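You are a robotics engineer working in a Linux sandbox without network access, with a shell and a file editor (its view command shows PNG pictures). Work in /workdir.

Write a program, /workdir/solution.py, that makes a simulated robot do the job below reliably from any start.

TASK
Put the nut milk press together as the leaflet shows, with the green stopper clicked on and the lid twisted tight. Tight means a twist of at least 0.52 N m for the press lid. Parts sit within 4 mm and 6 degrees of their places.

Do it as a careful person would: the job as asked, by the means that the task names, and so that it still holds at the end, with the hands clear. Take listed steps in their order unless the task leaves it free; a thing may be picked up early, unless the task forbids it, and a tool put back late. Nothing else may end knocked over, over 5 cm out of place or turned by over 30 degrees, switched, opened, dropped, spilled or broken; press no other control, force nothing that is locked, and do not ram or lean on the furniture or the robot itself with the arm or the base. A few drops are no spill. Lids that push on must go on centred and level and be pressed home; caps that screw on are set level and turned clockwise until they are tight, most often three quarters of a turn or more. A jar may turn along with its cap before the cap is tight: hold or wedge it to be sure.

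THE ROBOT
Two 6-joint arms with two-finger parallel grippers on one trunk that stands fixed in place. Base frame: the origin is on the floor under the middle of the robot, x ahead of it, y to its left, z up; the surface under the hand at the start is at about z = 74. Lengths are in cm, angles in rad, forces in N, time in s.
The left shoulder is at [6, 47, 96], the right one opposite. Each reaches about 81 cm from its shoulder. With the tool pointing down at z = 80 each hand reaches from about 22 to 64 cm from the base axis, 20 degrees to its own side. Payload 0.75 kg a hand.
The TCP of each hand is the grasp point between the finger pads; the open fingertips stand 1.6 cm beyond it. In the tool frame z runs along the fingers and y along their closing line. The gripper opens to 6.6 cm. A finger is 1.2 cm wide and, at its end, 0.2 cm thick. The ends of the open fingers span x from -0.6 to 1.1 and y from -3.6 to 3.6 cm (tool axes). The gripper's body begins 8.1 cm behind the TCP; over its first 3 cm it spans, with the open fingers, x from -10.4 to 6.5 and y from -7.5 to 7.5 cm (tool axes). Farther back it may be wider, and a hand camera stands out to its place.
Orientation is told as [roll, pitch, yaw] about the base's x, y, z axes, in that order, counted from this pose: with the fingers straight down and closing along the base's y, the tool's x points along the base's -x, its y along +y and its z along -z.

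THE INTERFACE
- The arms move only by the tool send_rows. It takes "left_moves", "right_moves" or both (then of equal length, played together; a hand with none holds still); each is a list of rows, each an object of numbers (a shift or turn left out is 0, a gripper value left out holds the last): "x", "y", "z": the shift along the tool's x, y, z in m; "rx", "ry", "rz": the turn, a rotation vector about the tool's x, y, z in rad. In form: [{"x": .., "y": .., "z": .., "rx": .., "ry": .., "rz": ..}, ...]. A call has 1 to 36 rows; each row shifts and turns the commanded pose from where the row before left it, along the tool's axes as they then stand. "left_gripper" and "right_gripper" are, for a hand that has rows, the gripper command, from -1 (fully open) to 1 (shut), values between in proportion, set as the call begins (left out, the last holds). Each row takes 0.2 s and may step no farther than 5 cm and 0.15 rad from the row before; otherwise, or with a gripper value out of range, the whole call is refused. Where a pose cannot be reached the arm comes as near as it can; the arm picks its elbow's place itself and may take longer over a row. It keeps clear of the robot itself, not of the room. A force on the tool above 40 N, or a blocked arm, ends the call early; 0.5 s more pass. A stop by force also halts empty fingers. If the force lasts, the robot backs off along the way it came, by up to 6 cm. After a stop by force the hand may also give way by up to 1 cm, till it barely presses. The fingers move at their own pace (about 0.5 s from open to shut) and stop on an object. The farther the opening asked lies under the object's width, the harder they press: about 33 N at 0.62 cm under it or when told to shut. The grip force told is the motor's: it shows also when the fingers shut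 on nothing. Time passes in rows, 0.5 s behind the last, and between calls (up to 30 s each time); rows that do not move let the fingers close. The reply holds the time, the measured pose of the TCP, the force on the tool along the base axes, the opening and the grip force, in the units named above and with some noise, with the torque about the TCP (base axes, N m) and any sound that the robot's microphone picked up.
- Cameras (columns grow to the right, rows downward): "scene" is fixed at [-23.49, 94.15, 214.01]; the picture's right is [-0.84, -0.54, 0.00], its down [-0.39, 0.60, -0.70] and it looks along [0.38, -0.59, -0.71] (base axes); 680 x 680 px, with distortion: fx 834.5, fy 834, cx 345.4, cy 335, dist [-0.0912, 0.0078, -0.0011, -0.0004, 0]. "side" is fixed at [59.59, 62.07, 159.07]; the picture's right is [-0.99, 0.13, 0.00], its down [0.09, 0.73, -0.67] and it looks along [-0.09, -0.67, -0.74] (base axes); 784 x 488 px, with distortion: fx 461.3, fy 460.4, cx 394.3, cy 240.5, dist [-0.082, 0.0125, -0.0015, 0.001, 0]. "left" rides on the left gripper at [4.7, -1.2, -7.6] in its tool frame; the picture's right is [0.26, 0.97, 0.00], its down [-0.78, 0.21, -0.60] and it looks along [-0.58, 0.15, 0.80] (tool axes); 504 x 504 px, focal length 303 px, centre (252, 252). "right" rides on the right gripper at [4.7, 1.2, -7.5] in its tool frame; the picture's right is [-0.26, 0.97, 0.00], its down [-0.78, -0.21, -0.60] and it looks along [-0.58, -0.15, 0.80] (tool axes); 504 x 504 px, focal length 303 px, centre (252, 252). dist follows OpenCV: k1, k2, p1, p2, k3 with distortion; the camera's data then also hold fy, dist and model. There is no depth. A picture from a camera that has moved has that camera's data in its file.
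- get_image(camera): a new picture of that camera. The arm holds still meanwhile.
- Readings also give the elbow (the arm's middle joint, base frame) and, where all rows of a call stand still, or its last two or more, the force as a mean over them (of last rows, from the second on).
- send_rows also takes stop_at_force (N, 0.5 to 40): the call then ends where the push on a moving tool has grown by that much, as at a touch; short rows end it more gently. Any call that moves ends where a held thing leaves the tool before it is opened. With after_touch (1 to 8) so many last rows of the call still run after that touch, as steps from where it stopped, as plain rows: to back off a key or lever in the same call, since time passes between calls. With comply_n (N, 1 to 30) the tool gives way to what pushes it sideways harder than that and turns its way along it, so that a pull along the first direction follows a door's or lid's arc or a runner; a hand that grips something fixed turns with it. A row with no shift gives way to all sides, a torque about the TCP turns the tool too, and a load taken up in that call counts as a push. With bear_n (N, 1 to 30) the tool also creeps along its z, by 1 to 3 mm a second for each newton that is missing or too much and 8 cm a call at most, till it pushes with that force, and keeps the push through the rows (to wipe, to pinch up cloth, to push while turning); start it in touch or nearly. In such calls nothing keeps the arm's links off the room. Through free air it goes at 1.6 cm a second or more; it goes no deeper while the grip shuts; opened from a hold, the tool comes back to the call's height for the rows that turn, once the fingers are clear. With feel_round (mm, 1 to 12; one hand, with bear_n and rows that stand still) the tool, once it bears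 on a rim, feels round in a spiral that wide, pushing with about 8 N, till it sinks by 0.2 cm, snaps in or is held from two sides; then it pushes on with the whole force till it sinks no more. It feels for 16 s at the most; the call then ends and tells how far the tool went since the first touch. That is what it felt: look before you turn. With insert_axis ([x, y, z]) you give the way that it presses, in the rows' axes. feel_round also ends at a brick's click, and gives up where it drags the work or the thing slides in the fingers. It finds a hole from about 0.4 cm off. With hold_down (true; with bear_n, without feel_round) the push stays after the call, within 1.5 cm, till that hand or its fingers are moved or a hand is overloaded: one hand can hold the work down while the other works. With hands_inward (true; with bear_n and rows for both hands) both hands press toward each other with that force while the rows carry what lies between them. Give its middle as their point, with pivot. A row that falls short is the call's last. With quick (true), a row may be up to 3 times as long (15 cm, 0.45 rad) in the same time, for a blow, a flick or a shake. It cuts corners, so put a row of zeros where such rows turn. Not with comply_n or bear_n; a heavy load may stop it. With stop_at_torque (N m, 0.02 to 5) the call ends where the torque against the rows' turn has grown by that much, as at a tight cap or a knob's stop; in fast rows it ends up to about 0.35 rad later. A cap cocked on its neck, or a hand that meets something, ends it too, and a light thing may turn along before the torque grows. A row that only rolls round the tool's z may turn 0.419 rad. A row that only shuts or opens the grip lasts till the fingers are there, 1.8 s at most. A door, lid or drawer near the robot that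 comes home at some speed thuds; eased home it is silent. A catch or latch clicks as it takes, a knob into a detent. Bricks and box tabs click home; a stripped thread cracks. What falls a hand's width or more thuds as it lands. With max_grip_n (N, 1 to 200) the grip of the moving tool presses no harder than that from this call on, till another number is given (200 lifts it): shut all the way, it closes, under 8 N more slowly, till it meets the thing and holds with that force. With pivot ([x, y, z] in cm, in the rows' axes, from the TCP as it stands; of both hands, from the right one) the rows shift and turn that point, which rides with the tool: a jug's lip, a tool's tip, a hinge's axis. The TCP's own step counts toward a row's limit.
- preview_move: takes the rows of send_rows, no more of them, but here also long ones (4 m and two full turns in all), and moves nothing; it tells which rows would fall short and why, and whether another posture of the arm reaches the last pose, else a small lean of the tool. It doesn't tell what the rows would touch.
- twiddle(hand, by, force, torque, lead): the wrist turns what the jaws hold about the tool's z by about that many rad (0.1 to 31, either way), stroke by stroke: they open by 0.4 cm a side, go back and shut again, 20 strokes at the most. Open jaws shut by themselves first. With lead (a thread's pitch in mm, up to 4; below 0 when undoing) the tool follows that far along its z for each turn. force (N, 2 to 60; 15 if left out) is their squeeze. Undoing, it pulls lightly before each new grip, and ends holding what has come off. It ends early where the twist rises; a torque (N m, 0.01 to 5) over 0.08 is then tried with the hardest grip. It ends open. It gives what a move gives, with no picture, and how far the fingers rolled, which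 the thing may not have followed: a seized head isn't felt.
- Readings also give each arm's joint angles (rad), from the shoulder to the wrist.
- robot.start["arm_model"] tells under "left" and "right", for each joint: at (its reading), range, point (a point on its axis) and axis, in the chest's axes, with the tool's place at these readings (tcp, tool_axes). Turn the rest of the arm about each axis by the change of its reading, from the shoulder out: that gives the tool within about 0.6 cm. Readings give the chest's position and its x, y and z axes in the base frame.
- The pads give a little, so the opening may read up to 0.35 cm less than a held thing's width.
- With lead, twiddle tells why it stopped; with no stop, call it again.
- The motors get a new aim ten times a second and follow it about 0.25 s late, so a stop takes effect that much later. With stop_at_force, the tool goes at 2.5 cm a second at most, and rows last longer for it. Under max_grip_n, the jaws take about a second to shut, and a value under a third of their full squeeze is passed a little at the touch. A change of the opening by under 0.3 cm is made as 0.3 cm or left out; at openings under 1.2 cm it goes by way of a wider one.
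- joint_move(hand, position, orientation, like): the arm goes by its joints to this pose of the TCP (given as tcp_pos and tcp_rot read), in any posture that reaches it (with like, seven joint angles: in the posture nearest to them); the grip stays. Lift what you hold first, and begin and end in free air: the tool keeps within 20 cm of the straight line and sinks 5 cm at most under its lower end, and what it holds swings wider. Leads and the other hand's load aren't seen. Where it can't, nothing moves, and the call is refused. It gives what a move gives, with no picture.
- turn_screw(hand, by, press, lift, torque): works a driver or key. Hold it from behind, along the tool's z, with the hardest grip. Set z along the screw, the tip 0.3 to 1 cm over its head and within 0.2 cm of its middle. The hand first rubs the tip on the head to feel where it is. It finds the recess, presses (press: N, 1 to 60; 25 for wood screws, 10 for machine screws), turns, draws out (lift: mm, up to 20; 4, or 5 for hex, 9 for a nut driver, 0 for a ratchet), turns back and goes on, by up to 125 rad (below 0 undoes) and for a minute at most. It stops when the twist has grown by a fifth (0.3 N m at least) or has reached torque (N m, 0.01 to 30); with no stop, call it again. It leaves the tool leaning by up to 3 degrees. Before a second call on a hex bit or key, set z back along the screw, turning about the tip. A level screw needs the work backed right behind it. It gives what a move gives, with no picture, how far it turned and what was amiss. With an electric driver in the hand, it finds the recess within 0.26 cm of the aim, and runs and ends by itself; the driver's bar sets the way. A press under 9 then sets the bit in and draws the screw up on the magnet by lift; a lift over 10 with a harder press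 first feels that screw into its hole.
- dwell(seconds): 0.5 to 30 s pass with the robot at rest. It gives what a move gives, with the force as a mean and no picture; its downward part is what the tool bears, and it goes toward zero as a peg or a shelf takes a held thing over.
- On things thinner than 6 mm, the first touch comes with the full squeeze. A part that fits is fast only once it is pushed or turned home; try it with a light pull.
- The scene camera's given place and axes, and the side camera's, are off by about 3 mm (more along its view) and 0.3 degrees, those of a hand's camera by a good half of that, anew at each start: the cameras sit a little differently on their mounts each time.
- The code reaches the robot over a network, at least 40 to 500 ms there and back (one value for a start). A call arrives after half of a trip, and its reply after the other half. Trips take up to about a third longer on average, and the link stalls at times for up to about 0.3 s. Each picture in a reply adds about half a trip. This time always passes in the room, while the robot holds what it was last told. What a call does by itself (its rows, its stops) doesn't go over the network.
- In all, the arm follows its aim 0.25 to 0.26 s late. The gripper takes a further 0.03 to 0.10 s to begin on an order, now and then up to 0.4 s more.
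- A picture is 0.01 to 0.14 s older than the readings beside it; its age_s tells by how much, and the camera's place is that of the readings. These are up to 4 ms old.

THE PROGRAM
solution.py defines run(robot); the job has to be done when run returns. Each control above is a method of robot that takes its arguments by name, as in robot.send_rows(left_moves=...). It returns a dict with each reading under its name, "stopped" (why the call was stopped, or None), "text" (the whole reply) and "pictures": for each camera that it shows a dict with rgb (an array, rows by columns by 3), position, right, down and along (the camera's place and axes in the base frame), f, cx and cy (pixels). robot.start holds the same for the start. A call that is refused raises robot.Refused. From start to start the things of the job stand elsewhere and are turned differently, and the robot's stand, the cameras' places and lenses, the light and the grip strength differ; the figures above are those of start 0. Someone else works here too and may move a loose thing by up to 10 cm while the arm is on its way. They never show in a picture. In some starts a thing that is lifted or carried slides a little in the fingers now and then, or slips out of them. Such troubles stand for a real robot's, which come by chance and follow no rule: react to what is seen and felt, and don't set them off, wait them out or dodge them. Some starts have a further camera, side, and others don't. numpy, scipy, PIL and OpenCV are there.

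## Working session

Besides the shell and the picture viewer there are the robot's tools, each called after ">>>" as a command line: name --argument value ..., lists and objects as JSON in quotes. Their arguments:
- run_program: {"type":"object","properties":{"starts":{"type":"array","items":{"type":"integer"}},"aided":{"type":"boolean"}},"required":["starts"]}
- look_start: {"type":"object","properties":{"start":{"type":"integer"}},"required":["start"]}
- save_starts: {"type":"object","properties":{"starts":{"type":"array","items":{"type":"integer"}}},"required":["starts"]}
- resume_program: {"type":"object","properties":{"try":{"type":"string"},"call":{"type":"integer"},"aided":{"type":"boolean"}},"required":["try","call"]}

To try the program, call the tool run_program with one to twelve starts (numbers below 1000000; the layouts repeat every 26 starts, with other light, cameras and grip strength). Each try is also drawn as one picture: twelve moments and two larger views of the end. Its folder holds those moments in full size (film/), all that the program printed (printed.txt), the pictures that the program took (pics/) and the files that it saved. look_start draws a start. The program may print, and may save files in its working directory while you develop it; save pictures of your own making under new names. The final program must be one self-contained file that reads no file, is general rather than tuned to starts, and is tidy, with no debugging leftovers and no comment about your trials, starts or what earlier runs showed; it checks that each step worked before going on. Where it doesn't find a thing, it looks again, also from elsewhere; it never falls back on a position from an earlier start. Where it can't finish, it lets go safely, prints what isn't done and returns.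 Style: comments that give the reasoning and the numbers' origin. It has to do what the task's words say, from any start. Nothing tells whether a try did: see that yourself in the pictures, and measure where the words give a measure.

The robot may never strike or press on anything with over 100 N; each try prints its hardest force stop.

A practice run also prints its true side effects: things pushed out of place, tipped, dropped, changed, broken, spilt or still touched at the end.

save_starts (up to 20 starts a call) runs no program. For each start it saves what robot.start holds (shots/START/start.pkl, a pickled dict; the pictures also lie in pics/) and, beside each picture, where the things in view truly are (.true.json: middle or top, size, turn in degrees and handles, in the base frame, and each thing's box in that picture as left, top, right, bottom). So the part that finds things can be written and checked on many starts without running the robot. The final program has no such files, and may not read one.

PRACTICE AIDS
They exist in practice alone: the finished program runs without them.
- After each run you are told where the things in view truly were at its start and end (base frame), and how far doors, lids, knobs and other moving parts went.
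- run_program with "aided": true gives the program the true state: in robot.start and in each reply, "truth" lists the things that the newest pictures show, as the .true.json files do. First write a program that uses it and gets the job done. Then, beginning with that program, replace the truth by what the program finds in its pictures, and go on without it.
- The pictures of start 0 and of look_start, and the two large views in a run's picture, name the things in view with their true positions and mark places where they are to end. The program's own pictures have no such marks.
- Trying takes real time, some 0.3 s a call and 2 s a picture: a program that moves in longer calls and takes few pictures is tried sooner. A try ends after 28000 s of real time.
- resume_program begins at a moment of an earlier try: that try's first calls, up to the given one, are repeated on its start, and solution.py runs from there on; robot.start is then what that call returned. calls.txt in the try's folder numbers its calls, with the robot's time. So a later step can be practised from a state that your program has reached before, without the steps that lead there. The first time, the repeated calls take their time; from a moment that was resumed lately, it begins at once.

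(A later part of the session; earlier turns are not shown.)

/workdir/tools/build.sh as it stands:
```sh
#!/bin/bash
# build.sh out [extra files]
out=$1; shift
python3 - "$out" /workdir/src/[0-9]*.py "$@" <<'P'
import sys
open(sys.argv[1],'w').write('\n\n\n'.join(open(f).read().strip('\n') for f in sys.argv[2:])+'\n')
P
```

```bash
cd /workdir && cat src/60_motion.py src/70_eyes.py src/75_hands.py; cat dev/rec.py; cat tools/sum.sh
```

```text
# ---------------------------------------------------------------------------
# Moving soft, sticky joints to where they are wanted
# ---------------------------------------------------------------------------

# Measured on this arm: the joints' stiffness in N m/rad, and the turn within
# which a joint that reverses has taken up its friction again.
STIFFNESS = np.array([45.0, 300.0, 280.0, 70.0, 140.0, 10.0])
TAKE_UP = np.array([0.04, 0.2, 0.5, 0.3, 0.3, 0.3]) * DEG
TREMOR = sigmas(0.04, 0.06, 0.15, 0.15)     # by which equal moves differ; not worth correcting
FINE_STRIDE = 0.8                           # cm of command to a row; longer ones end less exactly
SAGGING = np.array([0.5, 1.0, 0.5, 0.5, 0.5, 0.5])     # state of friction of an arm left to itself


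def lag(arm, joints, rising):
    """Reading minus command of each joint; rising is 1 after a turn up, 0 after one down.

    Measured in free air. The shoulder's sag and friction grow with the hand's lever.
    """
    points, _, tool = arm.chain(joints)
    lever = norm(((points[3] + tool[:3, 3]) / 2 - arm.shoulder)[:2])
    up = np.array([-0.07, 0.0161 * lever - 0.49, 0.0, -0.1, -0.2, -0.1])
    down = np.array([0.07, 0.0519 * lever - 0.5, 1.0, 0.1, 0.3, 0.1])
    return DEG * (down + rising * (up - down))


class Drive:
    """Sends rows. They count from the last command, so that is kept track of here."""

    def __init__(self, robot, world):
        self.robot, self.world, self.reply = robot, world, robot.start
        self.command = {hand: read_pose(robot.start, hand) for hand in HANDS}
        self.aim = dict(world.joints)     # the readings that the command should bring about
        self.rising = {hand: np.full(6, 0.5) for hand in HANDS}
        self.wind_up = {hand: np.zeros(6) for hand in HANDS}
        self.sounds = []

    def send(self, hand, commands, stride=4.9, **options):
        """Step through these commanded poses; False if the robot ended the call early."""
        rows = []
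        for command in commands:
            origin = self.command[hand]
            change = difference(command, origin)
            count = math.ceil(max(norm(change[:3]) / stride, norm(change[3:]) / 0.145, 0.5))
            for share in np.arange(1, count + 1) / count:
                step = inverse(self.command[hand]) @ nudged(origin, share * change)
                # The robot takes rows to 0.1 mm; rounding them here keeps the rest from adding up.
                shift, turn = step[:3, 3].round(2), rotvec(step).round(3)
                rows.append(dict(zip(("x", "y", "z", "rx", "ry", "rz"), np.r_[shift / 100, turn].tolist())))
                self.command[hand] = self.command[hand] @ pose(shift, rot(turn))
        for batch in np.array_split(rows, math.ceil(len(rows) / 36)):
            self.reply = self.robot.send_rows(**{hand + "_moves": list(batch)}, **options)
            self.world.note(self.reply)
            self.sounds += [line for line in self.reply["text"].splitlines() if line.startswith("heard")]
            if self.reply["stopped"] or "out of reach" in self.reply["text"]:
                for each in HANDS if self.reply["stopped"] else [hand]:
                    self.start_afresh(each)
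                return False
        return True

    def start_afresh(self, hand):
        """After a call that ended by itself, the robot holds the arm where it is."""
        arm, joints = self.world.arms[hand], self.world.joints[hand]
        self.aim[hand], self.rising[hand], self.wind_up[hand] = joints, SAGGING, np.zeros(6)
        self.command[hand] = arm.forward(joints - lag(arm, joints, SAGGING))

    def follow(self, hand, path, down=0.0, twist=0.0, **options):
        """Bring the readings along a path, bearing down (N) and twisting clockwise (N m)."""
        arm, commands = self.world.arms[hand], []
        for joints in path:
            wind_up = -(0.01 * down * arm.jacobian(joints)[2] + twist * arm.jacobian(joints)[5]) / STIFFNESS
            turn = joints + wind_up - self.aim[hand] - self.wind_up[hand]
            self.aim[hand], self.wind_up[hand] = joints, wind_up
            self.rising[hand] = np.clip(self.rising[hand] + turn / TAKE_UP, 0, 1)
            commands.append(arm.forward(joints - lag(arm, joints, self.rising[hand]) + wind_up))
        return self.send(hand, commands, **options)

    def line_to(self, hand, tool, pace):
        return straight(self.world.arms[hand], self.aim[hand], self.world.joints_for(hand, tool), pace)

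    def learn(self, hand):
        """After a move in free air, book what it missed by, so that the next makes up for it."""
        arm, joints = self.world.arms[hand], self.world.joints[hand]
        miss = difference(arm.forward(joints), arm.forward(self.aim[hand]))
        self.command[hand] = nudged(self.command[hand], miss - np.clip(miss / 2, -TREMOR, TREMOR))
        # Only the waist's friction matters sideways, so only it is reversed for a correction.
        self.aim[hand] = np.r_[joints[0], self.aim[hand][1:]]

    def cruise(self, hand, path, **options):
        if not self.follow(hand, path, **options):
            raise Trouble(f"the {hand} arm's move ended early ({self.reply['stopped'] or 'out of reach'})")
        self.learn(hand)

    def rise(self, hand, height):
        """Go straight up."""
        self.cruise(hand, self.line_to(hand, shifted(self.world.tool(hand), height * UP), 1.0))

    def travel(self, hand, tool):
        """Go anywhere, over whatever is in the way."""
        self.cruise(hand, route(self.world, hand, self.aim[hand], self.world.joints_for(hand, tool)))

    def settle(self, hand, tool, point=PAD, within=0.1):
        """Come down to a pose till a point in the tool's axes is plumb over its place.

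        Small steps drown in the joints' friction, but a whole descent repeats
        well; so each correction starts again from a centimetre higher.
        """
        arm = self.world.arms[hand]
        for leniency in (1.0, 1.0, 1.2, 1.4, 1.7, 1 + 0.4 / within):
            start, end = self.aim[hand], self.world.joints_for(hand, tool)
            path = [start]
            if arm.forward(start)[2, 3] < arm.forward(end)[2, 3] + 0.7:
                path += straight(arm, start, arm.joints(shifted(arm.forward(end), UP)), 0.6)
            self.cruise(hand, path[1:] + straight(arm, path[-1], end, 0.35), stride=FINE_STRIDE)
            miss = apply(self.world.tool(hand), point) - apply(tool, point)
            if norm(miss[:2]) < within * leniency and abs(miss[2]) < 0.3 * min(leniency, 2.5):
                return
            if miss[2] > 0.8 and self.reply[hand + "_force"][2] > 8:     # a touch: friction reads less
                self.command[hand] = shifted(self.command[hand], -miss[2] * UP)
                break
        raise Trouble(f"the {hand} hand does not get to where it is needed")

    def lower(self, hand, tool):
        """Go slowly down to a pose, perhaps into touch; tells how far above it the tool stayed."""
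        self.follow(hand, self.line_to(hand, tool, 0.3), stride=FINE_STRIDE)
        short = self.world.tool(hand)[2, 3] - tool[2, 3]
        self.command[hand] = shifted(self.command[hand], min(0, short) * UP)     # no touch causes an overshoot
        return short

    def grip(self, hand, opening):
        """Set the opening; 0 shuts with full force."""
        value = float(np.clip(1 - 2 * opening / WIDE_OPEN, -1, 1))
        self.send(hand, [self.command[hand]], **{hand + "_gripper": value})

    def exert(self, hand, down, twist=0.0):
        """In touch, aim at a push straight down (N) with a clockwise twist (N m).

        A command that merely lies lower would also push this arm outward about
        as hard. So each joint is wound up by most of the torque that it still lacks.
        """
        arm, joints = self.world.arms[hand], self.world.joints[hand]
        torque = np.cross(arm.forward(joints)[:3, :3] @ PAD / 100, down * UP) + twist * UP
        lacking = np.r_[(down * UP - self.reply[hand + "_force"]) / 100, torque - self.reply[hand + "_torque"]]
        command = arm.forward(arm.joints(self.command[hand]) - 0.8 * lacking @ arm.jacobian(joints) / STIFFNESS)
        return self.send(hand, [command] * 3, stride=0.4)     # rows at rest give a steadier reading

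    def relax(self, hand):
        """Stop pushing: with the command midway in their friction, the joints stay put."""
        self.aim[hand], self.rising[hand], self.wind_up[hand] = self.world.joints[hand], 0.5, 0.0
        self.follow(hand, [self.aim[hand]], stride=FINE_STRIDE)

    def feel_home(self, hand):
        """Let the robot feel round, pressing lightly, for the hole below."""
        self.send(hand, [self.command[hand]] * 2, bear_n=3, feel_round=4,
                  insert_axis=(-UP @ self.world.tool(hand)[:3, :3]).tolist())
        self.start_afresh(hand)
# ---------------------------------------------------------------------------
# Looking: keeping the belief true to what the cameras show
# ---------------------------------------------------------------------------


def around(spot, reach):
    return np.maximum(spot[:2] - reach, TABLE_AREA[0]), np.minimum(spot[:2] + reach, TABLE_AREA[1])


class Eyes:
    def __init__(self, robot, world):
        self.robot, self.world = robot, world

    def look(self, *cameras):
        views = [View(name, self.robot.get_image(camera=name)["pictures"][name]) for name in cameras]
        for view in views:
            if view.name in HANDS:     # the joints creep on a little after a move
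                self.world.note_pose(view.name, view.told @ inverse(self.world.mounts[view.name]))
        for view in views:
            self.world.mask(view)
        return views

    def measure(self, views, name, spread, mishaps=()):
        """Measure a thing that may have shifted by about spread; tells how well it was seen.

        Each mishap is a (rise, spread) by which it may have shifted instead; that
        is believed only where it fits clearly better. All else nearby is fitted
        along with the thing, which tells where the cameras are.
        """
        world = self.world
        others = [other for other in world.anchors if other != name
                  and norm(world.frame(other)[:2, 3] - world.frame(name)[:2, 3]) < 24]
        scene = world.fork()
        scene.fit(views, others, reaches=(7.0, 3.0))
        options = []
        for handicap, (rise, width) in [(0.0, (0.0, spread)), *((0.12, mishap) for mishap in mishaps)]:
            prior, trial = world.fork(), scene.fork()
            for belief in (prior, trial):
                belief.loosen(name, width, rise)
            trial.fit(views, [name], trial.scan(views, [name]), reaches=(5.0, 3.0))
            share = trial.supports(views, [name]).get(name, 0.0)
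            slot = world.slots[name]
            moved = (trial.mean - prior.mean)[slot]
            surprise = moved @ np.linalg.solve(prior.cov[np.ix_(slot, slot)], moved)     # 6 on average
            options.append((share - handicap - np.clip((surprise - 8) / 100, 0, 0.15), share, prior, trial))
            if share > 0.7:
                break
        merit, share, prior, trial = max(options, key=FIRST)
        good = [key for key, value in trial.supports(views, others).items() if value > GLIMPSED]
        if merit > GLIMPSED:
            world.adopt(prior)
            world.fit(views, [name, *good], trial.mean, reaches=(2.5,))
        else:
            world.fit(views, good)
        return merit

    def believe(self, share, trial, least):
        if share > least:
            self.world.adopt(trial)
        return share > least

    def search(self, views, name, areas, least=SEEN, fallen=False):
        """Look for a part anywhere in these areas; tells whether it was found."""
        return self.believe(*find_part(self.world, views, name, areas, fallen), least)

    def search_seat(self, views, name):
        """Look for a part that lies askew on top of its seat; tells whether it was found."""
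        seat = seat_of(self.world, name)
        return self.believe(*find_askew(self.world, views, name, seat, PARTS[name].clear + 1), GLIMPSED + 0.05)

    def review(self, views, names):
        """Follow up any of these loose parts that no longer shows where it stood."""
        for name, share in self.world.supports(views, names).items():
            if share < SEEN:
                self.search(views, name, [around(self.world.frame(name)[:3, 3], 12)], max(SEEN, share) + 0.1)
# ---------------------------------------------------------------------------
# Handling: taking parts, carrying them and letting them go
# ---------------------------------------------------------------------------

SLID = [(-0.4, sigmas(0.5, 0.6, 9.0, 5.0))]     # how a part may have slid in the fingers


def stand_off(tool):
    """A pose from which the hand's camera shows all of what the fingers have at this one."""
    return shifted(tool, 6 * UP - 7 * np.cross(tool[:3, 1], UP))


class Hands:
    def __init__(self, world, drive, eyes):
        self.world, self.drive, self.eyes = world, drive, eyes

    def rest(self, hand):
        """Draw back to the hand's own side, where it hides nothing from the cameras."""
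        shoulder = self.world.arms[hand].shoulder
        heading = -math.copysign(25 * DEG, shoulder[1])
        tool = pose(shoulder + rot_z(heading) @ [25, 0, 4], leaning(heading, 20 * DEG))
        if norm((tool - self.world.tool(hand))[:3, 3]) > 3:
            self.drive.travel(hand, tool)

    def rest_both(self):
        for hand in sorted(HANDS, key=lambda key: -abs(self.world.tool(key)[1, 3])):
            self.rest(hand)

    def watch(self, hand, target, distance):
        """Point an empty hand's camera at a spot."""
        tool = viewpoint(self.world, hand, target, distance)
        if norm(difference(tool, self.world.tool(hand)) * [1, 1, 1, 20, 20, 20]) > 2.5:
            self.drive.travel(hand, tool)
        if self.world.openings[hand] < WIDE_OPEN - 0.3:
            self.drive.grip(hand, WIDE_OPEN)

    def go(self, hand, tool):
        """Travel with the right of way: the other hand draws back if it is near the path."""
        world = self.world
        path = route(world, hand, self.drive.aim[hand], world.joints_for(hand, tool), [OTHER[hand]])
        other_arm = Room(world, hand, world.openings[hand], world.anchors.keys() - {world.held_by(hand)})
        if min(other_arm.clearance(world.tool(hand, joints=joints)) for joints in path) < 2:
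            self.rest(OTHER[hand])
        self.drive.cruise(hand, path)

    def holds(self, name, hand):
        width = PARTS[name].width
        return width - min(0.45, width / 2) < self.world.openings[hand] < width + 0.45

    def close_on(self, name, hand, tool):
        """Come down over a part and shut the fingers on it."""
        self.drive.settle(hand, before(name, self.world.frame(name), tool, 0.5), within=0.15)
        self.drive.settle(hand, tool, within=0.25)
        self.drive.grip(hand, 0)
        if not self.holds(name, hand):
            raise Trouble(f"the fingers missed the {name}")

    def still_there(self, name, hand):
        """Make sure of a part's place; tells whether it is still about where it was."""
        world, last = self.world, self.world.frame(name)
        views = self.eyes.look(hand)
        if self.eyes.measure(views, name, doubt(name, 0.25, 0.03, 0.1, 2.0)) < SEEN:
            views += self.eyes.look(*world.fixed_cameras)
            if not (self.eyes.search(views, name, [around(last[:3, 3], 12)], fallen=tilt_of(last) > 0.05)
                    or world.supports(views, [name]).get(name, 0) > GLIMPSED):
                raise Trouble(f"the {name} is not where it was")
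        return norm(difference(world.frame(name), last) * [1, 1, 1, 8, 8, 8]) < 1.5

    def take(self, name, carry):
        """Pick a part up; False if it turns out to have been moved, or had to be put back."""
        world, hand = self.world, carry.hand
        self.go(hand, stand_off(world.frame(name) @ carry.grip))
        if not self.still_there(name, hand):
            return False
        self.drive.grip(hand, gape_for(name))
        self.go(hand, before(name, world.frame(name), world.frame(name) @ carry.grip, 1.8))
        if not self.still_there(name, hand):
            return False
        self.close_on(name, hand, world.frame(name) @ carry.grip)
        stood, grasp = world.frame(name), world.tool(hand)
        world.hand_over(name, hand)
        self.drive.rise(hand, 3.0)
        self.eyes.measure(self.eyes.look(hand), name, sigmas(0.15, 0.15, 2.5, 1.5), SLID)
        pad = apply(inverse(world.frame(name)) @ world.tool(hand), PAD)
        if pad[2] < top_of(name) - 0.25 and not tilt_of(stood) < 15 * DEG < tilt_of(world.frame(name)):
            return True
        # It hangs askew or by its very edge, and would not last the way.
        self.drive.lower(hand, shifted(grasp, apply(stood, pad) - apply(grasp, PAD)))
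        self.let_go(name, hand)
        world.put(name, stood, doubt(name, 0.5, 0.03, 0.1, 3.0))
        return False

    def check_hold(self, name, cameras, spread):
        """See how a part sits in the fingers by now."""
        hand = self.world.anchors[name][0]
        if not self.holds(name, hand) or self.eyes.measure(self.eyes.look(*cameras), name, spread, SLID) < GLIMPSED:
            raise Trouble(f"the {name} is not in the hand as it should be")

    def tool_for(self, name, frame, height=0.0):
        """The tool's pose that puts the part in its fingers this high over a pose."""
        in_hand = inverse(self.world.frame(name)) @ self.world.tool(self.world.anchors[name][0])
        return shifted(frame, height * UP) @ in_hand

    def hover(self, name, frame, height, within):
        hand = self.world.anchors[name][0]
        foot = (inverse(self.world.tool(hand)) @ self.world.frame(name))[:3, 3]
        self.drive.settle(hand, self.tool_for(name, frame, height), foot, within)

    def release(self, name, hand):
        """Open just enough, as there is little room round a rim, and draw the fingers up."""
        self.world.hand_over(name, None)
        self.drive.grip(hand, PARTS[name].free)
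        self.drive.rise(hand, top_of(name) - PARTS[name].height + 2.5)

    def let_go(self, name, hand):
        """Release a part and back off to where the camera shows it."""
        tool = self.world.tool(hand)
        self.release(name, hand)
        self.go(hand, stand_off(tool))
        self.drive.grip(hand, WIDE_OPEN)

    def set_down(self, name, hand, spot, height=3.0):
        """Put a part on the table; if it does not show how it hangs, the table is felt for."""
        self.go(hand, self.tool_for(name, spot, height))
        if self.eyes.measure(self.eyes.look(hand), name, sigmas(0.2, 0.2, 2.0, 1.0), SLID) > GLIMPSED:
            height = 0.8
            self.hover(name, spot, height, 0.4)
        for stage in np.arange(0, height, 1.0)[::-1]:
            if self.drive.lower(hand, self.tool_for(name, spot, stage)) > 0.6:
                break
        self.let_go(name, hand)
        self.world.put(name, spot, doubt(name, 0.3, 0.03, 0.1, 2.0))

    def put_away(self, name, hand):
        """Set down a part that may hang any way: upright if the arm can manage that, else as it is."""
        world, options = self.world, []
        frame, spot = world.frame(name), relay_spot(world, name)[:3, 3]
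        room = Room(world, hand, gape_for(name), [name, OTHER[hand]])
        for (extra, attitude), yaw in itertools.product(((0, upright(frame)), (10, frame)), 2 * SWINGS):
            lowest = min((skin(shape) @ attitude[2, :3]).min() for shape in SHAPES[name])
            goal = pose(spot - lowest * UP, rot_z(yaw) @ attitude[:3, :3])
            options.append((extra + abs(yaw) + grasp_cost(world, hand, room, self.tool_for(name, goal), 7.0), goal))
        self.set_down(name, hand, min(options, key=FIRST)[1], 7.0)
# ---- development only: recorder, tracing, checkpoints
import pickle, time, traceback, os, sys, json
np.set_printoptions(suppress=True, linewidth=200, precision=2)
NM={'milk cup':'milk cup','pulp cup':'pulp cup','press bowl':'bowl','wiper cage':'cage','cone strainer':'strainer','auger':'auger','pusher':'pusher','spout stopper':'stopper','press lid':'lid','milk press motor base':'base'}
CFG=json.load(open('/workdir/dev/cfg.json'))
_print=print; _trace=open('trace.txt','w')
def print(*a,**k): _print(*a,**k,file=_trace,flush=True)
class Rec:
    def __init__(s,robot): s.r=robot; s.start=robot.start; s.Refused=robot.Refused; s.n=0; s.log=[]; s.truth={}; s.t=0; s.keys=set(robot.start); s.spent=0
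    def __getattr__(s,k):
        def f(**a):
            t=time.time(); r=getattr(s.r,k)(**a); s.n+=1; s.spent+=time.time()-t
            s.log.append((k,a,{x:y for x,y in r.items() if x!='pictures'})); s.t=r.get('time',s.t)
            if k=='get_image':
                for t in r.get('truth',[]):
                    if t['name'] in NM: s.truth[NM[t['name']]]=t
            odd=[f'{x}: {r[x]}'.replace('; the commanded pose is now the measured one','').replace('tool went since the first touch','went').replace('and bears again, or is held from two sides','')[:130] for x in r if x not in s.keys and 'joints allow' not in x and 'mean force' not in x and 'so far' not in x and k!='get_image']
            if odd or r['stopped']: print(f'   !! call {s.n}',odd or r['stopped'])
            return r
        return f
def centre(w,n): return apply(w.frame(n),[0,0,top_of(n)/2])
def terr(w,n):
    t=REC.truth.get(n)
    if t is None or n not in w.anchors: return ''
    f=w.frame(n); return f"{n}: err {centre(w,n)-t['centre']} tilt {tilt_of(f)/DEG:.1f}/{t['tilt']}"+(f" yaw {yaw_of(f)/DEG:.1f}/{t['yaw']}" if n in('bowl','cage') else '')
def wstate(w): return copy.deepcopy({k:v for k,v in w.__dict__.items() if k!='arms'})
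def traced(cls,name,after=None,before=None):
    f=getattr(cls,name)
    def g(self,*a,**k):
        if before: before(self,*a,**k)
        r=f(self,*a,**k)
        if after: after(self,r,*a,**k)
        return r
    setattr(cls,name,g)
LOOKS=[]; STATE={}
_vi=View.__init__
def _vinit(s,name,p): _vi(s,name,p); s.call=REC.n; s.meta={k:v for k,v in p.items() if k!='rgb'}
View.__init__=_vinit
def _b(s,*a,**k): STATE['w']=wstate(s.world)
def _a(kind):
    def f(s,r,views,name,*a,**k):
        w=s.world; LOOKS.append(dict(kind=kind,call=REC.n,views=[(v.name,v.call,v.meta) for v in views],name=name,args=a,kw=k,before=STATE['w'],after=wstate(w),truth=copy.deepcopy(REC.truth),result=r))
        print(f'  [{REC.n} t{REC.t:.0f} L{len(LOOKS)-1}] {kind} {name} {float(r):.2f}',terr(w,name),'|',terr(w,PARTS[name].parent) if len(views)>1 and kind=='refine' and name in PARTS else '')
    return f
traced(Eyes,'measure',_a('refine'),_b); traced(Eyes,'search',_a('search'),_b); traced(Eyes,'search_seat',_a('askew'),_b)
def _s(s,r,hand,tool,point=PAD,within=0.1): print(f'    [{REC.n}] settle x{REC.n-STATE["n"]}',apply(s.world.tool(hand),point)-apply(tool,point))
_st=Drive.settle
def _settle(s,hand,tool,*a,**k):
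    STATE.update(n=REC.n)
    try: return _st(s,hand,tool,*a,**k)
    except Trouble: print('    STUCK want',s.world.joints_for(hand,tool)/DEG,'at',s.world.joints[hand]/DEG,'cmd',s.world.arms[hand].joints(s.command[hand])/DEG,s.reply[hand+'_force']); raise
    finally: _s(s,None,hand,tool,*a,**k)
Drive.settle=_settle
def _l(s,hand):
    arm=s.world.arms[hand]; m=difference(arm.forward(s.world.joints[hand]),arm.forward(s.aim[hand]))
    if norm(m[:3])>1.4: print(f'    [{REC.n}] MISS',hand,m[:3])
traced(Drive,'learn',None,_l)
traced(Drive,'grip',lambda s,r,hand,o,*a,**k: o==0 and print(f'    [{REC.n}] grip {hand} {s.world.openings[hand]:.2f} F',s.reply[hand+'_gripper_force']))
traced(Drive,'lower',lambda s,r,hand,tool: print(f'    [{REC.n}] lower',(s.world.tool(hand)-tool)[:3,3],s.reply[hand+'_force'],'h %.2f'%(s.world.frame(s.world.held_by(hand))[2,3]-seat_of(s.world,s.world.held_by(hand))[2,3]) if s.world.held_by(hand) else ''))
traced(Drive,'feel_home',lambda s,r,hand: print(f'    [{REC.n}] feel',(s.world.frame('stopper')-seat_of(s.world,'stopper'))[:3,3]))
traced(Drive,'exert',lambda s,r,hand,n,tw=None: print(f'    [{REC.n}] exert {n}',s.reply[hand+'_force'],*(((s.world.frame('stopper')-seat_of(s.world,'stopper'))[:3,3],s.reply['left_force'][2],s.reply['left_tcp_pos'][2]) if tw is None else (round(tw,2),s.reply[hand+'_torque'],'yaw %.1f'%(s.reply[hand+'_tcp_rot'][2]/DEG)))))
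traced(Drive,'follow',lambda s,r,hand,path,down=0,twist=None,**k: twist is not None and (twist>.25 or s.reply[hand+'_torque'][2]>.25) and print(f'    [{REC.n}] twist x{len(path)}',s.reply[hand+'_torque'],s.reply[hand+'_force'],'yaw %.1f'%(s.reply[hand+'_tcp_rot'][2]/DEG)))
traced(Job,'inspect',lambda s,r,name: print('  SEAT',name,r,(s.world.frame(name)-seat_of(s.world,name))[:3,3],'true',REC.truth.get(name,{}).get('centre')))
traced(Job,'plan_strokes',lambda s,r,lid: print('  strokes',r[0],np.array(r[1:])/DEG))
_ff=find_fixture
def find_fixture(w,views,name):
    r=_ff(w,views,name); print(f'  [{REC.n}] fixture',name,r,*[f"{v.name} {w.supports([v],[name]).get(name,0):.2f}" for v in views if r],w.frame(name)[:2,3] if r else '',round(yaw_of(w.frame(name))/DEG) if r else ''); return r
_av=align_view
def align_view(w,view,names):
    r=_av(w,view,names)
    if view.name in HANDS and 'base' in names: print(f'  [{REC.n}] align',view.name,np.array(list(w.supports([view],names).values())))
    return r
_pd=plan_delivery
def plan_delivery(w,name,*a,**k):
    c,last=_pd(w,name,*a,**k); print(f' plan {name}: {c.hand} cost {c.cost:.1f} lean {math.acos(-c.grip[2,2])/DEG:.0f} last {last}'); return c,last
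def _ck(s,name):
    print(f'== {name} call {REC.n} t {REC.t:.0f} cpu {time.process_time():.0f}')
    pickle.dump(dict(start=REC.start,world=wstate(s.world),drive={k:v for k,v in s.drive.__dict__.items() if k not in('robot','world')},job={k:v for k,v in s.__dict__.items() if k not in('world','drive','eyes','robot','hands')},truth=REC.truth,n=REC.n),open(f'ck_{name.replace(" ","")}.pkl','wb'))
    if name==CFG.get('until'): raise KeyboardInterrupt
traced(Job,'fit',None,_ck)
def topple(job,names,seed):
    rng=np.random.default_rng(seed); w=job.world
    for name in names:
        print('== topple',name,REC.n)
        try:
            for k in range(3):
                c,_=plan_delivery(w,name,HANDS)
                if job.hands.take(name,c): break
            h=c.hand; job.drive.rise(h,7.0); f=w.frame(name); room=Room(w,h,w.openings[h])
            for k in range(200):
                t=job.hands.tool_for(name,nudged(f,np.r_[0,0,1,rot_z(rng.uniform(0,6.28))[:,0]*CFG.get('tilt',35)*DEG]))
                if strain(w,h,t)<3 and room.clearance(t)>1: break
            job.drive.cruise(h,job.drive.line_to(h,t,1.5)); job.drive.grip(h,6.6); job.drive.grip(h,6.6); job.drive.grip(h,0)
        except Trouble as e: print('Fitting(topple)',e)
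        for k in range(3):
            try:
                job.free_hands(); job.locate(name); print('LIES',name,REC.truth[name]['centre'],REC.truth[name]['tilt'],w.frame(name)[:3,2])
                c=job.fetch(name); print('GOT',name); job.free_hands(); break
            except Trouble as e: print('Fitting',name,e)
def run(robot):
    global REC
    REC=Rec(robot); ck=None; t0=time.time()
    if robot.start.get('time',1)>0:
        ck=pickle.load(open(CFG['resume'],'rb')); REC.start=ck['start']; REC.keys=set(REC.start); REC.truth=ck['truth']; REC.n=ck['n']
    job=Job(REC)
    if ck: job.world.__dict__.update(ck['world']); job.drive.__dict__.update(ck['drive']); job.__dict__.update(ck['job'])
    job.done+=CFG.get('skip',[])
    if CFG.get('noside') and int(robot.start['left_tcp_pos'][0]*100)%2: job.world.fixed_cameras=['scene']; print('NOSIDE')
    if CFG.get('topple'):
        seed=int(robot.start['left_tcp_pos'][0]*100); job.assemble=lambda: topple(job,CFG['topple'][seed%len(CFG['topple'])],seed)
    try: ck or job.survey(); job.assemble(); job.withdraw(); print('DONE',len(job.done)); _print('done',len(job.done))
    except BaseException: print(traceback.format_exc()); _print(traceback.format_exc().splitlines()[-1])
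    print(f'end call {REC.n} t {REC.t:.0f} cpu {time.process_time():.0f} wall {time.time()-t0:.0f} in calls {REC.spent:.0f}')
    pickle.dump(dict(start=REC.start,log=REC.log,looks=LOOKS),open('log.pkl','wb'))
#!/bin/bash
for d in runs/$1_*; do echo "# $d $(grep -h '^end' $d/trace.txt | cut -d' ' -f2-7)"; grep -hE "NOSIDE|STUCK|MISS|Fitting|!!|twist x|Drawing" $d/trace.txt | grep -v "it sank\|snap\|click" | sed -E 's/.*twist x[0-9]* \[[^]]*, ([-0-9.]*)\].*/T\1/; s/the (left|right) arm.s move ended early//; s/; the comm.*//; s/  +/ /g' | cut -c1-${W:-110} | tr '\n' ' ' | cut -c1-900; echo; done
```

```bash
cd /workdir && tools/build.sh solution.py && python3 -c "import ast;ast.parse(open('solution.py').read())" && wc solution.py
```

```text
  2233  13824 113419 solution.py
```

>>> run_program --starts '[261,263,264,266,270,272,273,274]'

```text
start 261: the program ran to its end; ended at 898 s after 484 calls; force stops 0; side effects: none; picture: runs/028_start261/film.png
truly, at the start (base frame, cm): milk cup middle [43.0, -28.3, 78.2], turned -93.0 degrees; pulp cup middle [44.9, 52.0, 78.2], turned -90.0 degrees; press bowl middle [63.9, 43.6, 77.9], turned -90.0 degrees; wiper cage middle [47.9, 41.5, 77.4], turned -90.0 degrees; cone strainer middle [62.8, -14.9, 77.6], turned -93.0 degrees; auger middle [63.1, -28.4, 78.1], turned -93.0 degrees; pusher middle [53.1, -27.9, 77.7], turned -93.0 degrees; spout stopper middle [55.4, 34.1, 75.5], turned -90.0 degrees; press lid middle [49.3, -15.2, 77.8], turned -93.0 degrees; milk press fittings tray middle [54.0, -20.4, 74.5], turned -93.0 degrees; milk press motor base middle [55.5, 13.0, 80.6], turned -90.0 degrees; brown gift box lid flap middle [31.5, -48.9, 74.1], turned to 0.0 degrees (shut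 90.0, open 0.0)
truly, at the end (base frame, cm): milk cup middle [55.7, 2.7, 79.2], turned -109.0 degrees; pulp cup middle [55.7, 23.3, 79.2], turned -150.0 degrees; press bowl middle [55.5, 13.1, 87.5], turned -91.0 degrees; wiper cage middle [55.6, 13.2, 87.5], turned -90.0 degrees; cone strainer middle [55.6, 13.1, 87.7], turned -79.0 degrees; auger middle [55.5, 13.0, 88.6], turned -30.0 degrees; pusher middle [55.6, 13.1, 96.2], turned -3.0 degrees; spout stopper middle [55.3, 4.2, 86.9], turned -175.0 degrees; press lid middle [55.5, 13.1, 93.3], turned -132.0 degrees; brown gift box lid flap middle [31.5, -48.9, 74.1], turned to 0.0 degrees (shut 90.0, open 0.0); brown gift box lid middle [31.5, -58.5, 74.1], turned to 0.0 degrees (shut 90.0, open 0.0); brown gift box left lid wing middle [21.5, -58.2, 74.1], turned to 0.0 degrees (shut 90.0, open 0.0); brown gift box right lid wing middle [41.5, -58.2, 74.1], turned to 0.0 degrees (shut 90.0, open 0.0); milk press parts tray middle [55.4, 43.6, 74.5], turned -90.0 degrees; milk press fittings tray middle [54.0, -20.4, 74.5], turned -93.0 degrees; brown gift box back wall middle [31.5, -68.6, 74.1], turned to -0.0 degrees (shut 90.0, open 0.0)
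truly, parts that move: brown gift box lid flap turns from 90 (shut) to 0 (open) degrees: 0 at the start, 0 to 0 on the way, 0 at the end; brown gift box lid turns from 90 (shut) to 0 (open) degrees: 0 at the start, 0 to 0 on the way, 0 at the end; brown gift box right lid wing turns from 90 (shut) to 0 (open) degrees: 0 at the start, 0 to 0 on the way, 0 at the end; brown gift box back wall turns from 90 (shut) to 0 (open) degrees: -0 at the start, -0 to -0 on the way, -0 at the end; brown gift box left lid wing turns from 90 (shut) to 0 (open) degrees: 0 at the start, 0 to 0 on the way, 0 at the end; brown gift box right back ear turns from 90 (shut) to 0 (open) degrees: 0 at the start, 0 to 0 on the way, 0 at the end
The press is assembled.

start 263: the program ran to its end; ended at 894 s after 524 calls; force stops 0; side effects: none; picture: runs/028_start263/film.png
truly, at the start (base frame, cm): milk cup middle [44.1, -33.1, 78.2], turned -85.0 degrees; pulp cup middle [42.7, 46.3, 78.2], turned -85.0 degrees; press bowl middle [62.4, 39.6, 77.9], turned -85.0 degrees; wiper cage middle [46.6, 36.1, 77.4], turned -85.0 degrees; cone strainer middle [61.8, -17.0, 77.6], turned -85.0 degrees; auger middle [63.9, -30.4, 78.1], turned -85.0 degrees; pusher middle [54.0, -31.3, 77.7], turned -85.0 degrees; spout stopper middle [54.8, 29.3, 75.5], turned -85.0 degrees; press lid middle [48.4, -19.2, 77.8], turned -85.0 degrees; milk press fittings tray middle [53.8, -23.7, 74.5], turned -85.0 degrees; milk press motor base middle [55.5, 8.0, 80.6], turned -90.0 degrees; brown gift box lid flap middle [31.5, -53.9, 74.1], turned to 0.0 degrees (shut 90.0, open 0.0)
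truly, at the end (base frame, cm): milk cup middle [55.7, -2.4, 79.2], turned -25.0 degrees; pulp cup middle [55.6, 18.3, 79.2], turned -144.0 degrees; press bowl middle [55.5, 8.1, 87.5], turned -91.0 degrees; wiper cage middle [55.5, 8.2, 87.5], turned -92.0 degrees; cone strainer middle [55.6, 8.1, 87.7], turned -75.0 degrees; auger middle [55.5, 8.0, 88.6], turned 29.0 degrees; pusher middle [55.6, 8.0, 96.2], turned 1.0 degrees; spout stopper middle [55.3, -0.8, 86.9], turned -175.0 degrees; press lid middle [55.5, 8.1, 93.3], turned -128.0 degrees; brown gift box lid flap middle [31.5, -53.9, 74.1], turned to 0.0 degrees (shut 90.0, open 0.0); milk press parts tray middle [53.9, 38.8, 74.5], turned -85.0 degrees; brown gift box lid middle [31.5, -63.5, 74.1], turned to 0.0 degrees (shut 90.0, open 0.0); brown gift box left lid wing middle [21.5, -63.2, 74.1], turned to 0.0 degrees (shut 90.0, open 0.0); milk press fittings tray middle [53.8, -23.7, 74.5], turned -85.0 degrees; brown gift box right lid wing middle [41.5, -63.2, 74.1], turned to 0.0 degrees (shut 90.0, open 0.0); milk press motor base middle [55.5, 8.0, 80.6], turned -90.0 degrees
truly, parts that move: brown gift box lid flap turns from 90 (shut) to 0 (open) degrees: 0 at the start, 0 to 0 on the way, 0 at the end; brown gift box lid turns from 90 (shut) to 0 (open) degrees: 0 at the start, 0 to 0 on the way, 0 at the end; brown gift box left lid wing turns from 90 (shut) to 0 (open) degrees: 0 at the start, 0 to 0 on the way, 0 at the end; brown gift box right lid wing turns from 90 (shut) to 0 (open) degrees: 0 at the start, 0 to 0 on the way, 0 at the end
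Fitting the lid: the left arm's move ended early (stopped in row 1 (left hand): the held thing left the tool; the commanded pose is now the measured one).
The press is assembled.

start 264: the program ran to its end; ended at 734 s after 450 calls; force stops 0; side effects: none; picture: runs/028_start264/film.png
truly, at the start (base frame, cm): milk cup middle [42.2, -36.8, 78.2], turned -94.0 degrees; pulp cup middle [44.4, 40.5, 78.2], turned -88.0 degrees; press bowl middle [63.7, 32.7, 77.9], turned -88.0 degrees; wiper cage middle [47.8, 30.1, 77.4], turned -88.0 degrees; cone strainer middle [62.2, -23.7, 77.6], turned -94.0 degrees; auger middle [62.2, -37.2, 78.1], turned -94.0 degrees; pusher middle [52.2, -36.5, 77.7], turned -94.0 degrees; spout stopper middle [55.6, 22.9, 75.5], turned -88.0 degrees; press lid middle [48.6, -23.7, 77.8], turned -94.0 degrees; milk press motor base middle [55.5, 3.0, 80.6], turned -90.0 degrees
truly, at the end (base frame, cm): milk cup middle [55.7, -7.3, 79.2], turned -4.0 degrees; pulp cup middle [55.6, 13.4, 79.2], turned -117.0 degrees; press bowl middle [55.5, 3.1, 87.5], turned -91.0 degrees; wiper cage middle [55.4, 3.1, 87.5], turned -91.0 degrees; cone strainer middle [55.5, 3.1, 87.7], turned -105.0 degrees; auger middle [55.5, 3.0, 88.6], turned -91.0 degrees; pusher middle [55.4, 3.1, 96.2], turned -4.0 degrees; spout stopper middle [55.3, -5.8, 86.9], turned -136.0 degrees; press lid middle [55.5, 3.1, 93.3], turned -135.0 degrees; brown gift box lid flap middle [31.5, -58.9, 74.1], turned to 0.0 degrees (shut 90.0, open 0.0); milk press fittings tray middle [53.3, -29.1, 74.5], turned -94.0 degrees; milk press parts tray middle [55.2, 32.4, 74.5], turned -88.0 degrees; brown gift box lid middle [31.5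, -68.5, 74.1], turned to 0.0 degrees (shut 90.0, open 0.0); brown gift box left lid wing middle [21.5, -68.2, 74.1], turned to 0.0 degrees (shut 90.0, open 0.0); brown gift box right lid wing middle [41.6, -68.2, 74.1], turned to 0.0 degrees (shut 90.0, open 0.0)
truly, parts that move: brown gift box lid flap turns from 90 (shut) to 0 (open) degrees: 0 at the start, 0 to 0 on the way, 0 at the end; brown gift box lid turns from 90 (shut) to 0 (open) degrees: 0 at the start, 0 to 0 on the way, 0 at the end; brown gift box left lid wing turns from 90 (shut) to 0 (open) degrees: 0 at the start, 0 to 0 on the way, 0 at the end; brown gift box right lid wing turns from 90 (shut) to 0 (open) degrees: 0 at the start, 0 to 0 on the way, 0 at the end
The press is assembled.

start 266: the program ran to its end; ended at 1229 s after 677 calls; force stops 0; side effects: none; picture: runs/028_start266/film.png
truly, at the start (base frame, cm): milk cup middle [44.1, -49.0, 78.2], turned -85.0 degrees; pulp cup middle [43.8, 30.9, 78.2], turned -89.0 degrees; press bowl middle [63.0, 22.8, 77.9], turned -89.0 degrees; wiper cage middle [47.1, 20.5, 77.4], turned -89.0 degrees; cone strainer middle [61.8, -32.9, 77.6], turned -85.0 degrees; auger middle [64.0, -46.3, 78.1], turned -85.0 degrees; pusher middle [54.0, -47.2, 77.7], turned -85.0 degrees; spout stopper middle [54.7, 13.1, 75.5], turned -89.0 degrees; press lid middle [48.4, -35.1, 77.8], turned -85.0 degrees; milk press motor base middle [55.5, -7.0, 80.6], turned -90.0 degrees; milk press fittings tray middle [53.8, -39.6, 74.5], turned -85.0 degrees; milk press parts tray middle [54.5, 22.6, 74.5], turned -89.0 degrees
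truly, at the end (base frame, cm): milk cup middle [55.7, -17.3, 79.2], turned -24.0 degrees; pulp cup middle [55.4, 3.4, 79.2], turned -74.0 degrees; press bowl middle [55.5, -6.9, 87.5], turned -91.0 degrees; wiper cage middle [55.6, -6.9, 87.5], turned -91.0 degrees; cone strainer middle [55.5, -7.0, 87.7], turned 33.0 degrees; auger middle [55.5, -7.0, 88.6], turned -32.0 degrees; pusher middle [55.6, -6.9, 96.2], turned 6.0 degrees; spout stopper middle [55.3, -15.8, 86.9], turned -136.0 degrees; press lid middle [55.5, -6.9, 93.3], turned -125.0 degrees; milk press fittings tray middle [53.9, -39.6, 74.5], turned -85.0 degrees; milk press parts tray middle [54.5, 22.7, 74.5], turned -89.0 degrees; brown gift box lid flap middle [31.5, -68.9, 74.1], turned to 0.0 degrees (shut 90.0, open 0.0); milk press motor base middle [55.5, -7.0, 80.6], turned -90.0 degrees
truly, parts that move: brown gift box lid flap turns from 90 (shut) to 0 (open) degrees: 0 at the start, 0 to 0 on the way, 0 at the end; brown gift box right lid wing turns from 90 (shut) to 0 (open) degrees: 0 at the start, 0 to 0 on the way, 0 at the end; brown gift box lid turns from 90 (shut) to 0 (open) degrees: 0 at the start, 0 to 0 on the way, 0 at the end; brown gift box left lid wing turns from 90 (shut) to 0 (open) degrees: 0 at the start, 0 to 0 on the way, 0 at the end
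Fitting the stopper: the stopper is never where it was seen.
Fitting the strainer: the fingers missed the strainer.
Fitting the strainer: the fingers missed the strainer.
Fitting the strainer: the fingers missed the strainer.
Fitting the strainer: the fingers missed the strainer.
The press is assembled.

start 270: the program ran to its end; ended at 871 s after 502 calls; force stops 0; side effects: none; picture: runs/028_start270/film.png
truly, at the start (base frame, cm): milk cup middle [41.6, -37.7, 78.2], turned -95.0 degrees; pulp cup middle [44.8, 41.1, 78.2], turned -91.0 degrees; press bowl middle [63.6, 32.2, 77.9], turned -91.0 degrees; wiper cage middle [47.6, 30.6, 77.4], turned -91.0 degrees; cone strainer middle [61.7, -24.7, 77.6], turned -95.0 degrees; auger middle [61.6, -38.3, 78.1], turned -95.0 degrees; pusher middle [51.6, -37.5, 77.7], turned -95.0 degrees; spout stopper middle [54.9, 22.9, 75.5], turned -91.0 degrees; press lid middle [48.1, -24.7, 77.8], turned -95.0 degrees; milk press motor base middle [55.5, 3.0, 80.6], turned -90.0 degrees; milk press fittings tray middle [52.7, -30.0, 74.5], turned -95.0 degrees
truly, at the end (base frame, cm): milk cup middle [55.6, -7.5, 79.2], turned -20.0 degrees; pulp cup middle [55.5, 13.5, 79.2], turned -121.0 degrees; press bowl middle [55.5, 3.1, 87.5], turned -91.0 degrees; wiper cage middle [55.4, 3.1, 87.5], turned -90.0 degrees; cone strainer middle [55.5, 3.1, 87.7], turned -124.0 degrees; auger middle [55.5, 3.0, 88.6], turned -94.0 degrees; pusher middle [55.5, 3.1, 96.2], turned -4.0 degrees; spout stopper middle [55.3, -5.8, 86.9], turned -33.0 degrees; press lid middle [55.5, 3.1, 93.3], turned -129.0 degrees; brown gift box lid flap middle [31.5, -58.9, 74.1], turned to 0.0 degrees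 (shut 90.0, open 0.0); milk press fittings tray middle [52.7, -30.0, 74.5], turned -95.0 degrees; milk press parts tray middle [55.1, 32.4, 74.5], turned -91.0 degrees; brown gift box lid middle [31.5, -68.5, 74.1], turned to 0.0 degrees (shut 90.0, open 0.0); brown gift box left lid wing middle [21.5, -68.2, 74.1], turned to 0.0 degrees (shut 90.0, open 0.0); brown gift box right lid wing middle [41.5, -68.2, 74.1], turned to 0.0 degrees (shut 90.0, open 0.0)
truly, parts that move: brown gift box lid flap turns from 90 (shut) to 0 (open) degrees: 0 at the start, 0 to 0 on the way, 0 at the end; brown gift box lid turns from 90 (shut) to 0 (open) degrees: 0 at the start, 0 to 0 on the way, 0 at the end; brown gift box left lid wing turns from 90 (shut) to 0 (open) degrees: 0 at the start, 0 to 0 on the way, 0 at the end; brown gift box right lid wing turns from 90 (shut) to 0 (open) degrees: 0 at the start, 0 to 0 on the way, 0 at the end
Fitting the stopper: the left arm's move ended early (stopped in row 22 (left hand): the held thing left the tool; the commanded pose is now the measured one).
The press is assembled.

start 272: the program ran to its end; ended at 749 s after 436 calls; force stops 0; side effects: none; picture: runs/028_start272/film.png
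truly, at the start (base frame, cm): milk cup middle [43.2, -39.2, 78.2], turned -80.0 degrees; pulp cup middle [43.7, 41.8, 78.2], turned -90.0 degrees; press bowl middle [62.7, 33.4, 77.9], turned -90.0 degrees; wiper cage middle [46.7, 31.3, 77.4], turned -90.0 degrees; cone strainer middle [59.3, -21.5, 77.6], turned -80.0 degrees; auger middle [62.7, -34.6, 78.1], turned -80.0 degrees; pusher middle [52.9, -36.4, 77.7], turned -80.0 degrees; spout stopper middle [54.3, 23.8, 75.5], turned -90.0 degrees; press lid middle [46.2, -24.9, 77.8], turned -80.0 degrees; milk press motor base middle [55.5, 3.0, 80.6], turned -90.0 degrees; milk press fittings tray middle [52.0, -29.0, 74.5], turned -80.0 degrees; milk press parts tray middle [54.2, 33.3, 74.5], turned -90.0 degrees; brown gift box lid flap middle [31.5, -58.9, 74.1], turned to 0.0 degrees (shut 90.0, open 0.0)
truly, at the end (base frame, cm): milk cup middle [55.5, -7.2, 79.2], turned -79.0 degrees; pulp cup middle [55.5, 13.4, 79.2], turned -120.0 degrees; press bowl middle [55.5, 3.0, 87.5], turned -91.0 degrees; wiper cage middle [55.6, 3.1, 87.5], turned -91.0 degrees; cone strainer middle [55.4, 3.0, 87.7], turned -108.0 degrees; auger middle [55.5, 3.0, 88.6], turned -91.0 degrees; pusher middle [55.4, 2.9, 96.2], turned 10.0 degrees; spout stopper middle [55.3, -5.9, 86.9], turned -159.0 degrees; press lid middle [55.5, 3.0, 93.3], turned 149.0 degrees; brown gift box lid flap middle [31.5, -58.9, 74.1], turned to 0.0 degrees (shut 90.0, open 0.0); milk press fittings tray middle [52.0, -29.0, 74.5], turned -80.0 degrees; milk press parts tray middle [54.2, 33.3, 74.5], turned -90.0 degrees; brown gift box lid middle [31.5, -68.5, 74.1], turned to 0.0 degrees (shut 90.0, open 0.0); brown gift box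 left lid wing middle [21.5, -68.2, 74.1], turned to 0.0 degrees (shut 90.0, open 0.0); brown gift box right lid wing middle [41.6, -68.2, 74.1], turned to 0.0 degrees (shut 90.0, open 0.0)
truly, parts that move: brown gift box lid flap turns from 90 (shut) to 0 (open) degrees: 0 at the start, 0 to 0 on the way, 0 at the end; brown gift box lid turns from 90 (shut) to 0 (open) degrees: 0 at the start, 0 to 0 on the way, 0 at the end; brown gift box left lid wing turns from 90 (shut) to 0 (open) degrees: 0 at the start, 0 to 0 on the way, 0 at the end; brown gift box right lid wing turns from 90 (shut) to 0 (open) degrees: 0 at the start, 0 to 0 on the way, 0 at the end
The press is assembled.

start 273: the program ran to its end; ended at 886 s after 440 calls; force stops 0; side effects: none; picture: runs/028_start273/film.png
truly, at the start (base frame, cm): milk cup middle [42.0, -44.5, 78.2], turned -93.0 degrees; pulp cup middle [45.0, 37.0, 78.2], turned -90.0 degrees; press bowl middle [64.0, 28.5, 77.9], turned -90.0 degrees; wiper cage middle [48.0, 26.5, 77.4], turned -90.0 degrees; cone strainer middle [61.8, -31.1, 77.6], turned -93.0 degrees; auger middle [62.0, -44.6, 78.1], turned -93.0 degrees; pusher middle [52.1, -44.0, 77.7], turned -93.0 degrees; spout stopper middle [55.5, 19.0, 75.5], turned -90.0 degrees; press lid middle [48.3, -31.3, 77.8], turned -93.0 degrees; milk press motor base middle [55.5, -2.0, 80.6], turned -90.0 degrees; milk press fittings tray middle [53.0, -36.6, 74.5], turned -93.0 degrees; brown gift box lid flap middle [31.5, -63.9, 74.1], turned to 0.0 degrees (shut 90.0, open 0.0)
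truly, at the end (base frame, cm): milk cup middle [55.6, -12.3, 79.2], turned 2.0 degrees; pulp cup middle [55.5, 8.4, 79.2], turned -164.0 degrees; press bowl middle [55.5, -2.0, 87.5], turned -91.0 degrees; wiper cage middle [55.5, -2.0, 87.5], turned -92.0 degrees; cone strainer middle [55.6, -2.0, 87.7], turned -20.0 degrees; auger middle [55.5, -2.0, 88.6], turned -90.0 degrees; pusher middle [55.5, -1.9, 96.2], turned -18.0 degrees; spout stopper middle [55.3, -10.9, 86.9], turned -138.0 degrees; press lid middle [55.5, -2.0, 93.3], turned -162.0 degrees; milk press fittings tray middle [53.0, -36.6, 74.5], turned -93.0 degrees; milk press parts tray middle [55.5, 28.5, 74.5], turned -90.0 degrees; brown gift box lid flap middle [31.5, -63.9, 74.1], turned to 0.0 degrees (shut 90.0, open 0.0)
truly, parts that move: brown gift box lid flap turns from 90 (shut) to 0 (open) degrees: 0 at the start, 0 to 0 on the way, 0 at the end; brown gift box lid turns from 90 (shut) to 0 (open) degrees: 0 at the start, 0 to 0 on the way, 0 at the end; brown gift box right lid wing turns from 90 (shut) to 0 (open) degrees: 0 at the start, 0 to 0 on the way, 0 at the end; brown gift box left lid wing turns from 90 (shut) to 0 (open) degrees: 0 at the start, 0 to 0 on the way, 0 at the end
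The press is assembled.

start 274: the program ran to its end; ended at 814 s after 426 calls; force stops 0; side effects: none; picture: runs/028_start274/film.png
truly, at the start (base frame, cm): milk cup middle [44.1, -41.1, 78.2], turned -84.0 degrees; pulp cup middle [44.3, 42.4, 78.2], turned -94.0 degrees; press bowl middle [62.6, 32.5, 77.9], turned -94.0 degrees; wiper cage middle [46.5, 31.8, 77.4], turned -94.0 degrees; cone strainer middle [61.4, -24.6, 77.6], turned -84.0 degrees; auger middle [63.9, -37.9, 78.1], turned -84.0 degrees; pusher middle [53.9, -39.0, 77.7], turned -84.0 degrees; spout stopper middle [53.4, 23.7, 75.5], turned -94.0 degrees; press lid middle [48.1, -27.1, 77.8], turned -84.0 degrees; milk press motor base middle [55.5, 3.0, 80.6], turned -90.0 degrees; milk press fittings tray middle [53.6, -31.5, 74.5], turned -84.0 degrees; milk press parts tray middle [54.2, 33.2, 74.5], turned -94.0 degrees
truly, at the end (base frame, cm): milk cup middle [55.6, -7.3, 79.2], turned -70.0 degrees; pulp cup middle [55.6, 13.5, 79.2], turned -167.0 degrees; press bowl middle [55.5, 3.1, 87.5], turned -91.0 degrees; wiper cage middle [55.5, 3.1, 87.5], turned -91.0 degrees; cone strainer middle [55.5, 3.1, 87.7], turned -98.0 degrees; auger middle [55.5, 3.0, 88.6], turned -91.0 degrees; pusher middle [55.4, 3.1, 96.2], turned 8.0 degrees; spout stopper middle [55.3, -5.8, 86.9], turned -167.0 degrees; press lid middle [55.5, 3.1, 93.3], turned 146.0 degrees; brown gift box lid flap middle [31.5, -58.9, 74.1], turned to 0.0 degrees (shut 90.0, open 0.0); milk press fittings tray middle [53.6, -31.5, 74.5], turned -84.0 degrees; milk press parts tray middle [54.2, 33.2, 74.5], turned -94.0 degrees; brown gift box lid middle [31.5, -68.5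, 74.1], turned to 0.0 degrees (shut 90.0, open 0.0); brown gift box left lid wing middle [21.5, -68.2, 74.1], turned to 0.0 degrees (shut 90.0, open 0.0)
truly, parts that move: brown gift box lid flap turns from 90 (shut) to 0 (open) degrees: 0 at the start, 0 to 0 on the way, 0 at the end; brown gift box lid turns from 90 (shut) to 0 (open) degrees: 0 at the start, 0 to 0 on the way, 0 at the end; brown gift box left lid wing turns from 90 (shut) to 0 (open) degrees: 0 at the start, 0 to 0 on the way, 0 at the end; brown gift box right lid wing turns from 90 (shut) to 0 (open) degrees: 0 at the start, 0 to 0 on the way, 0 at the end
The press is assembled.
```

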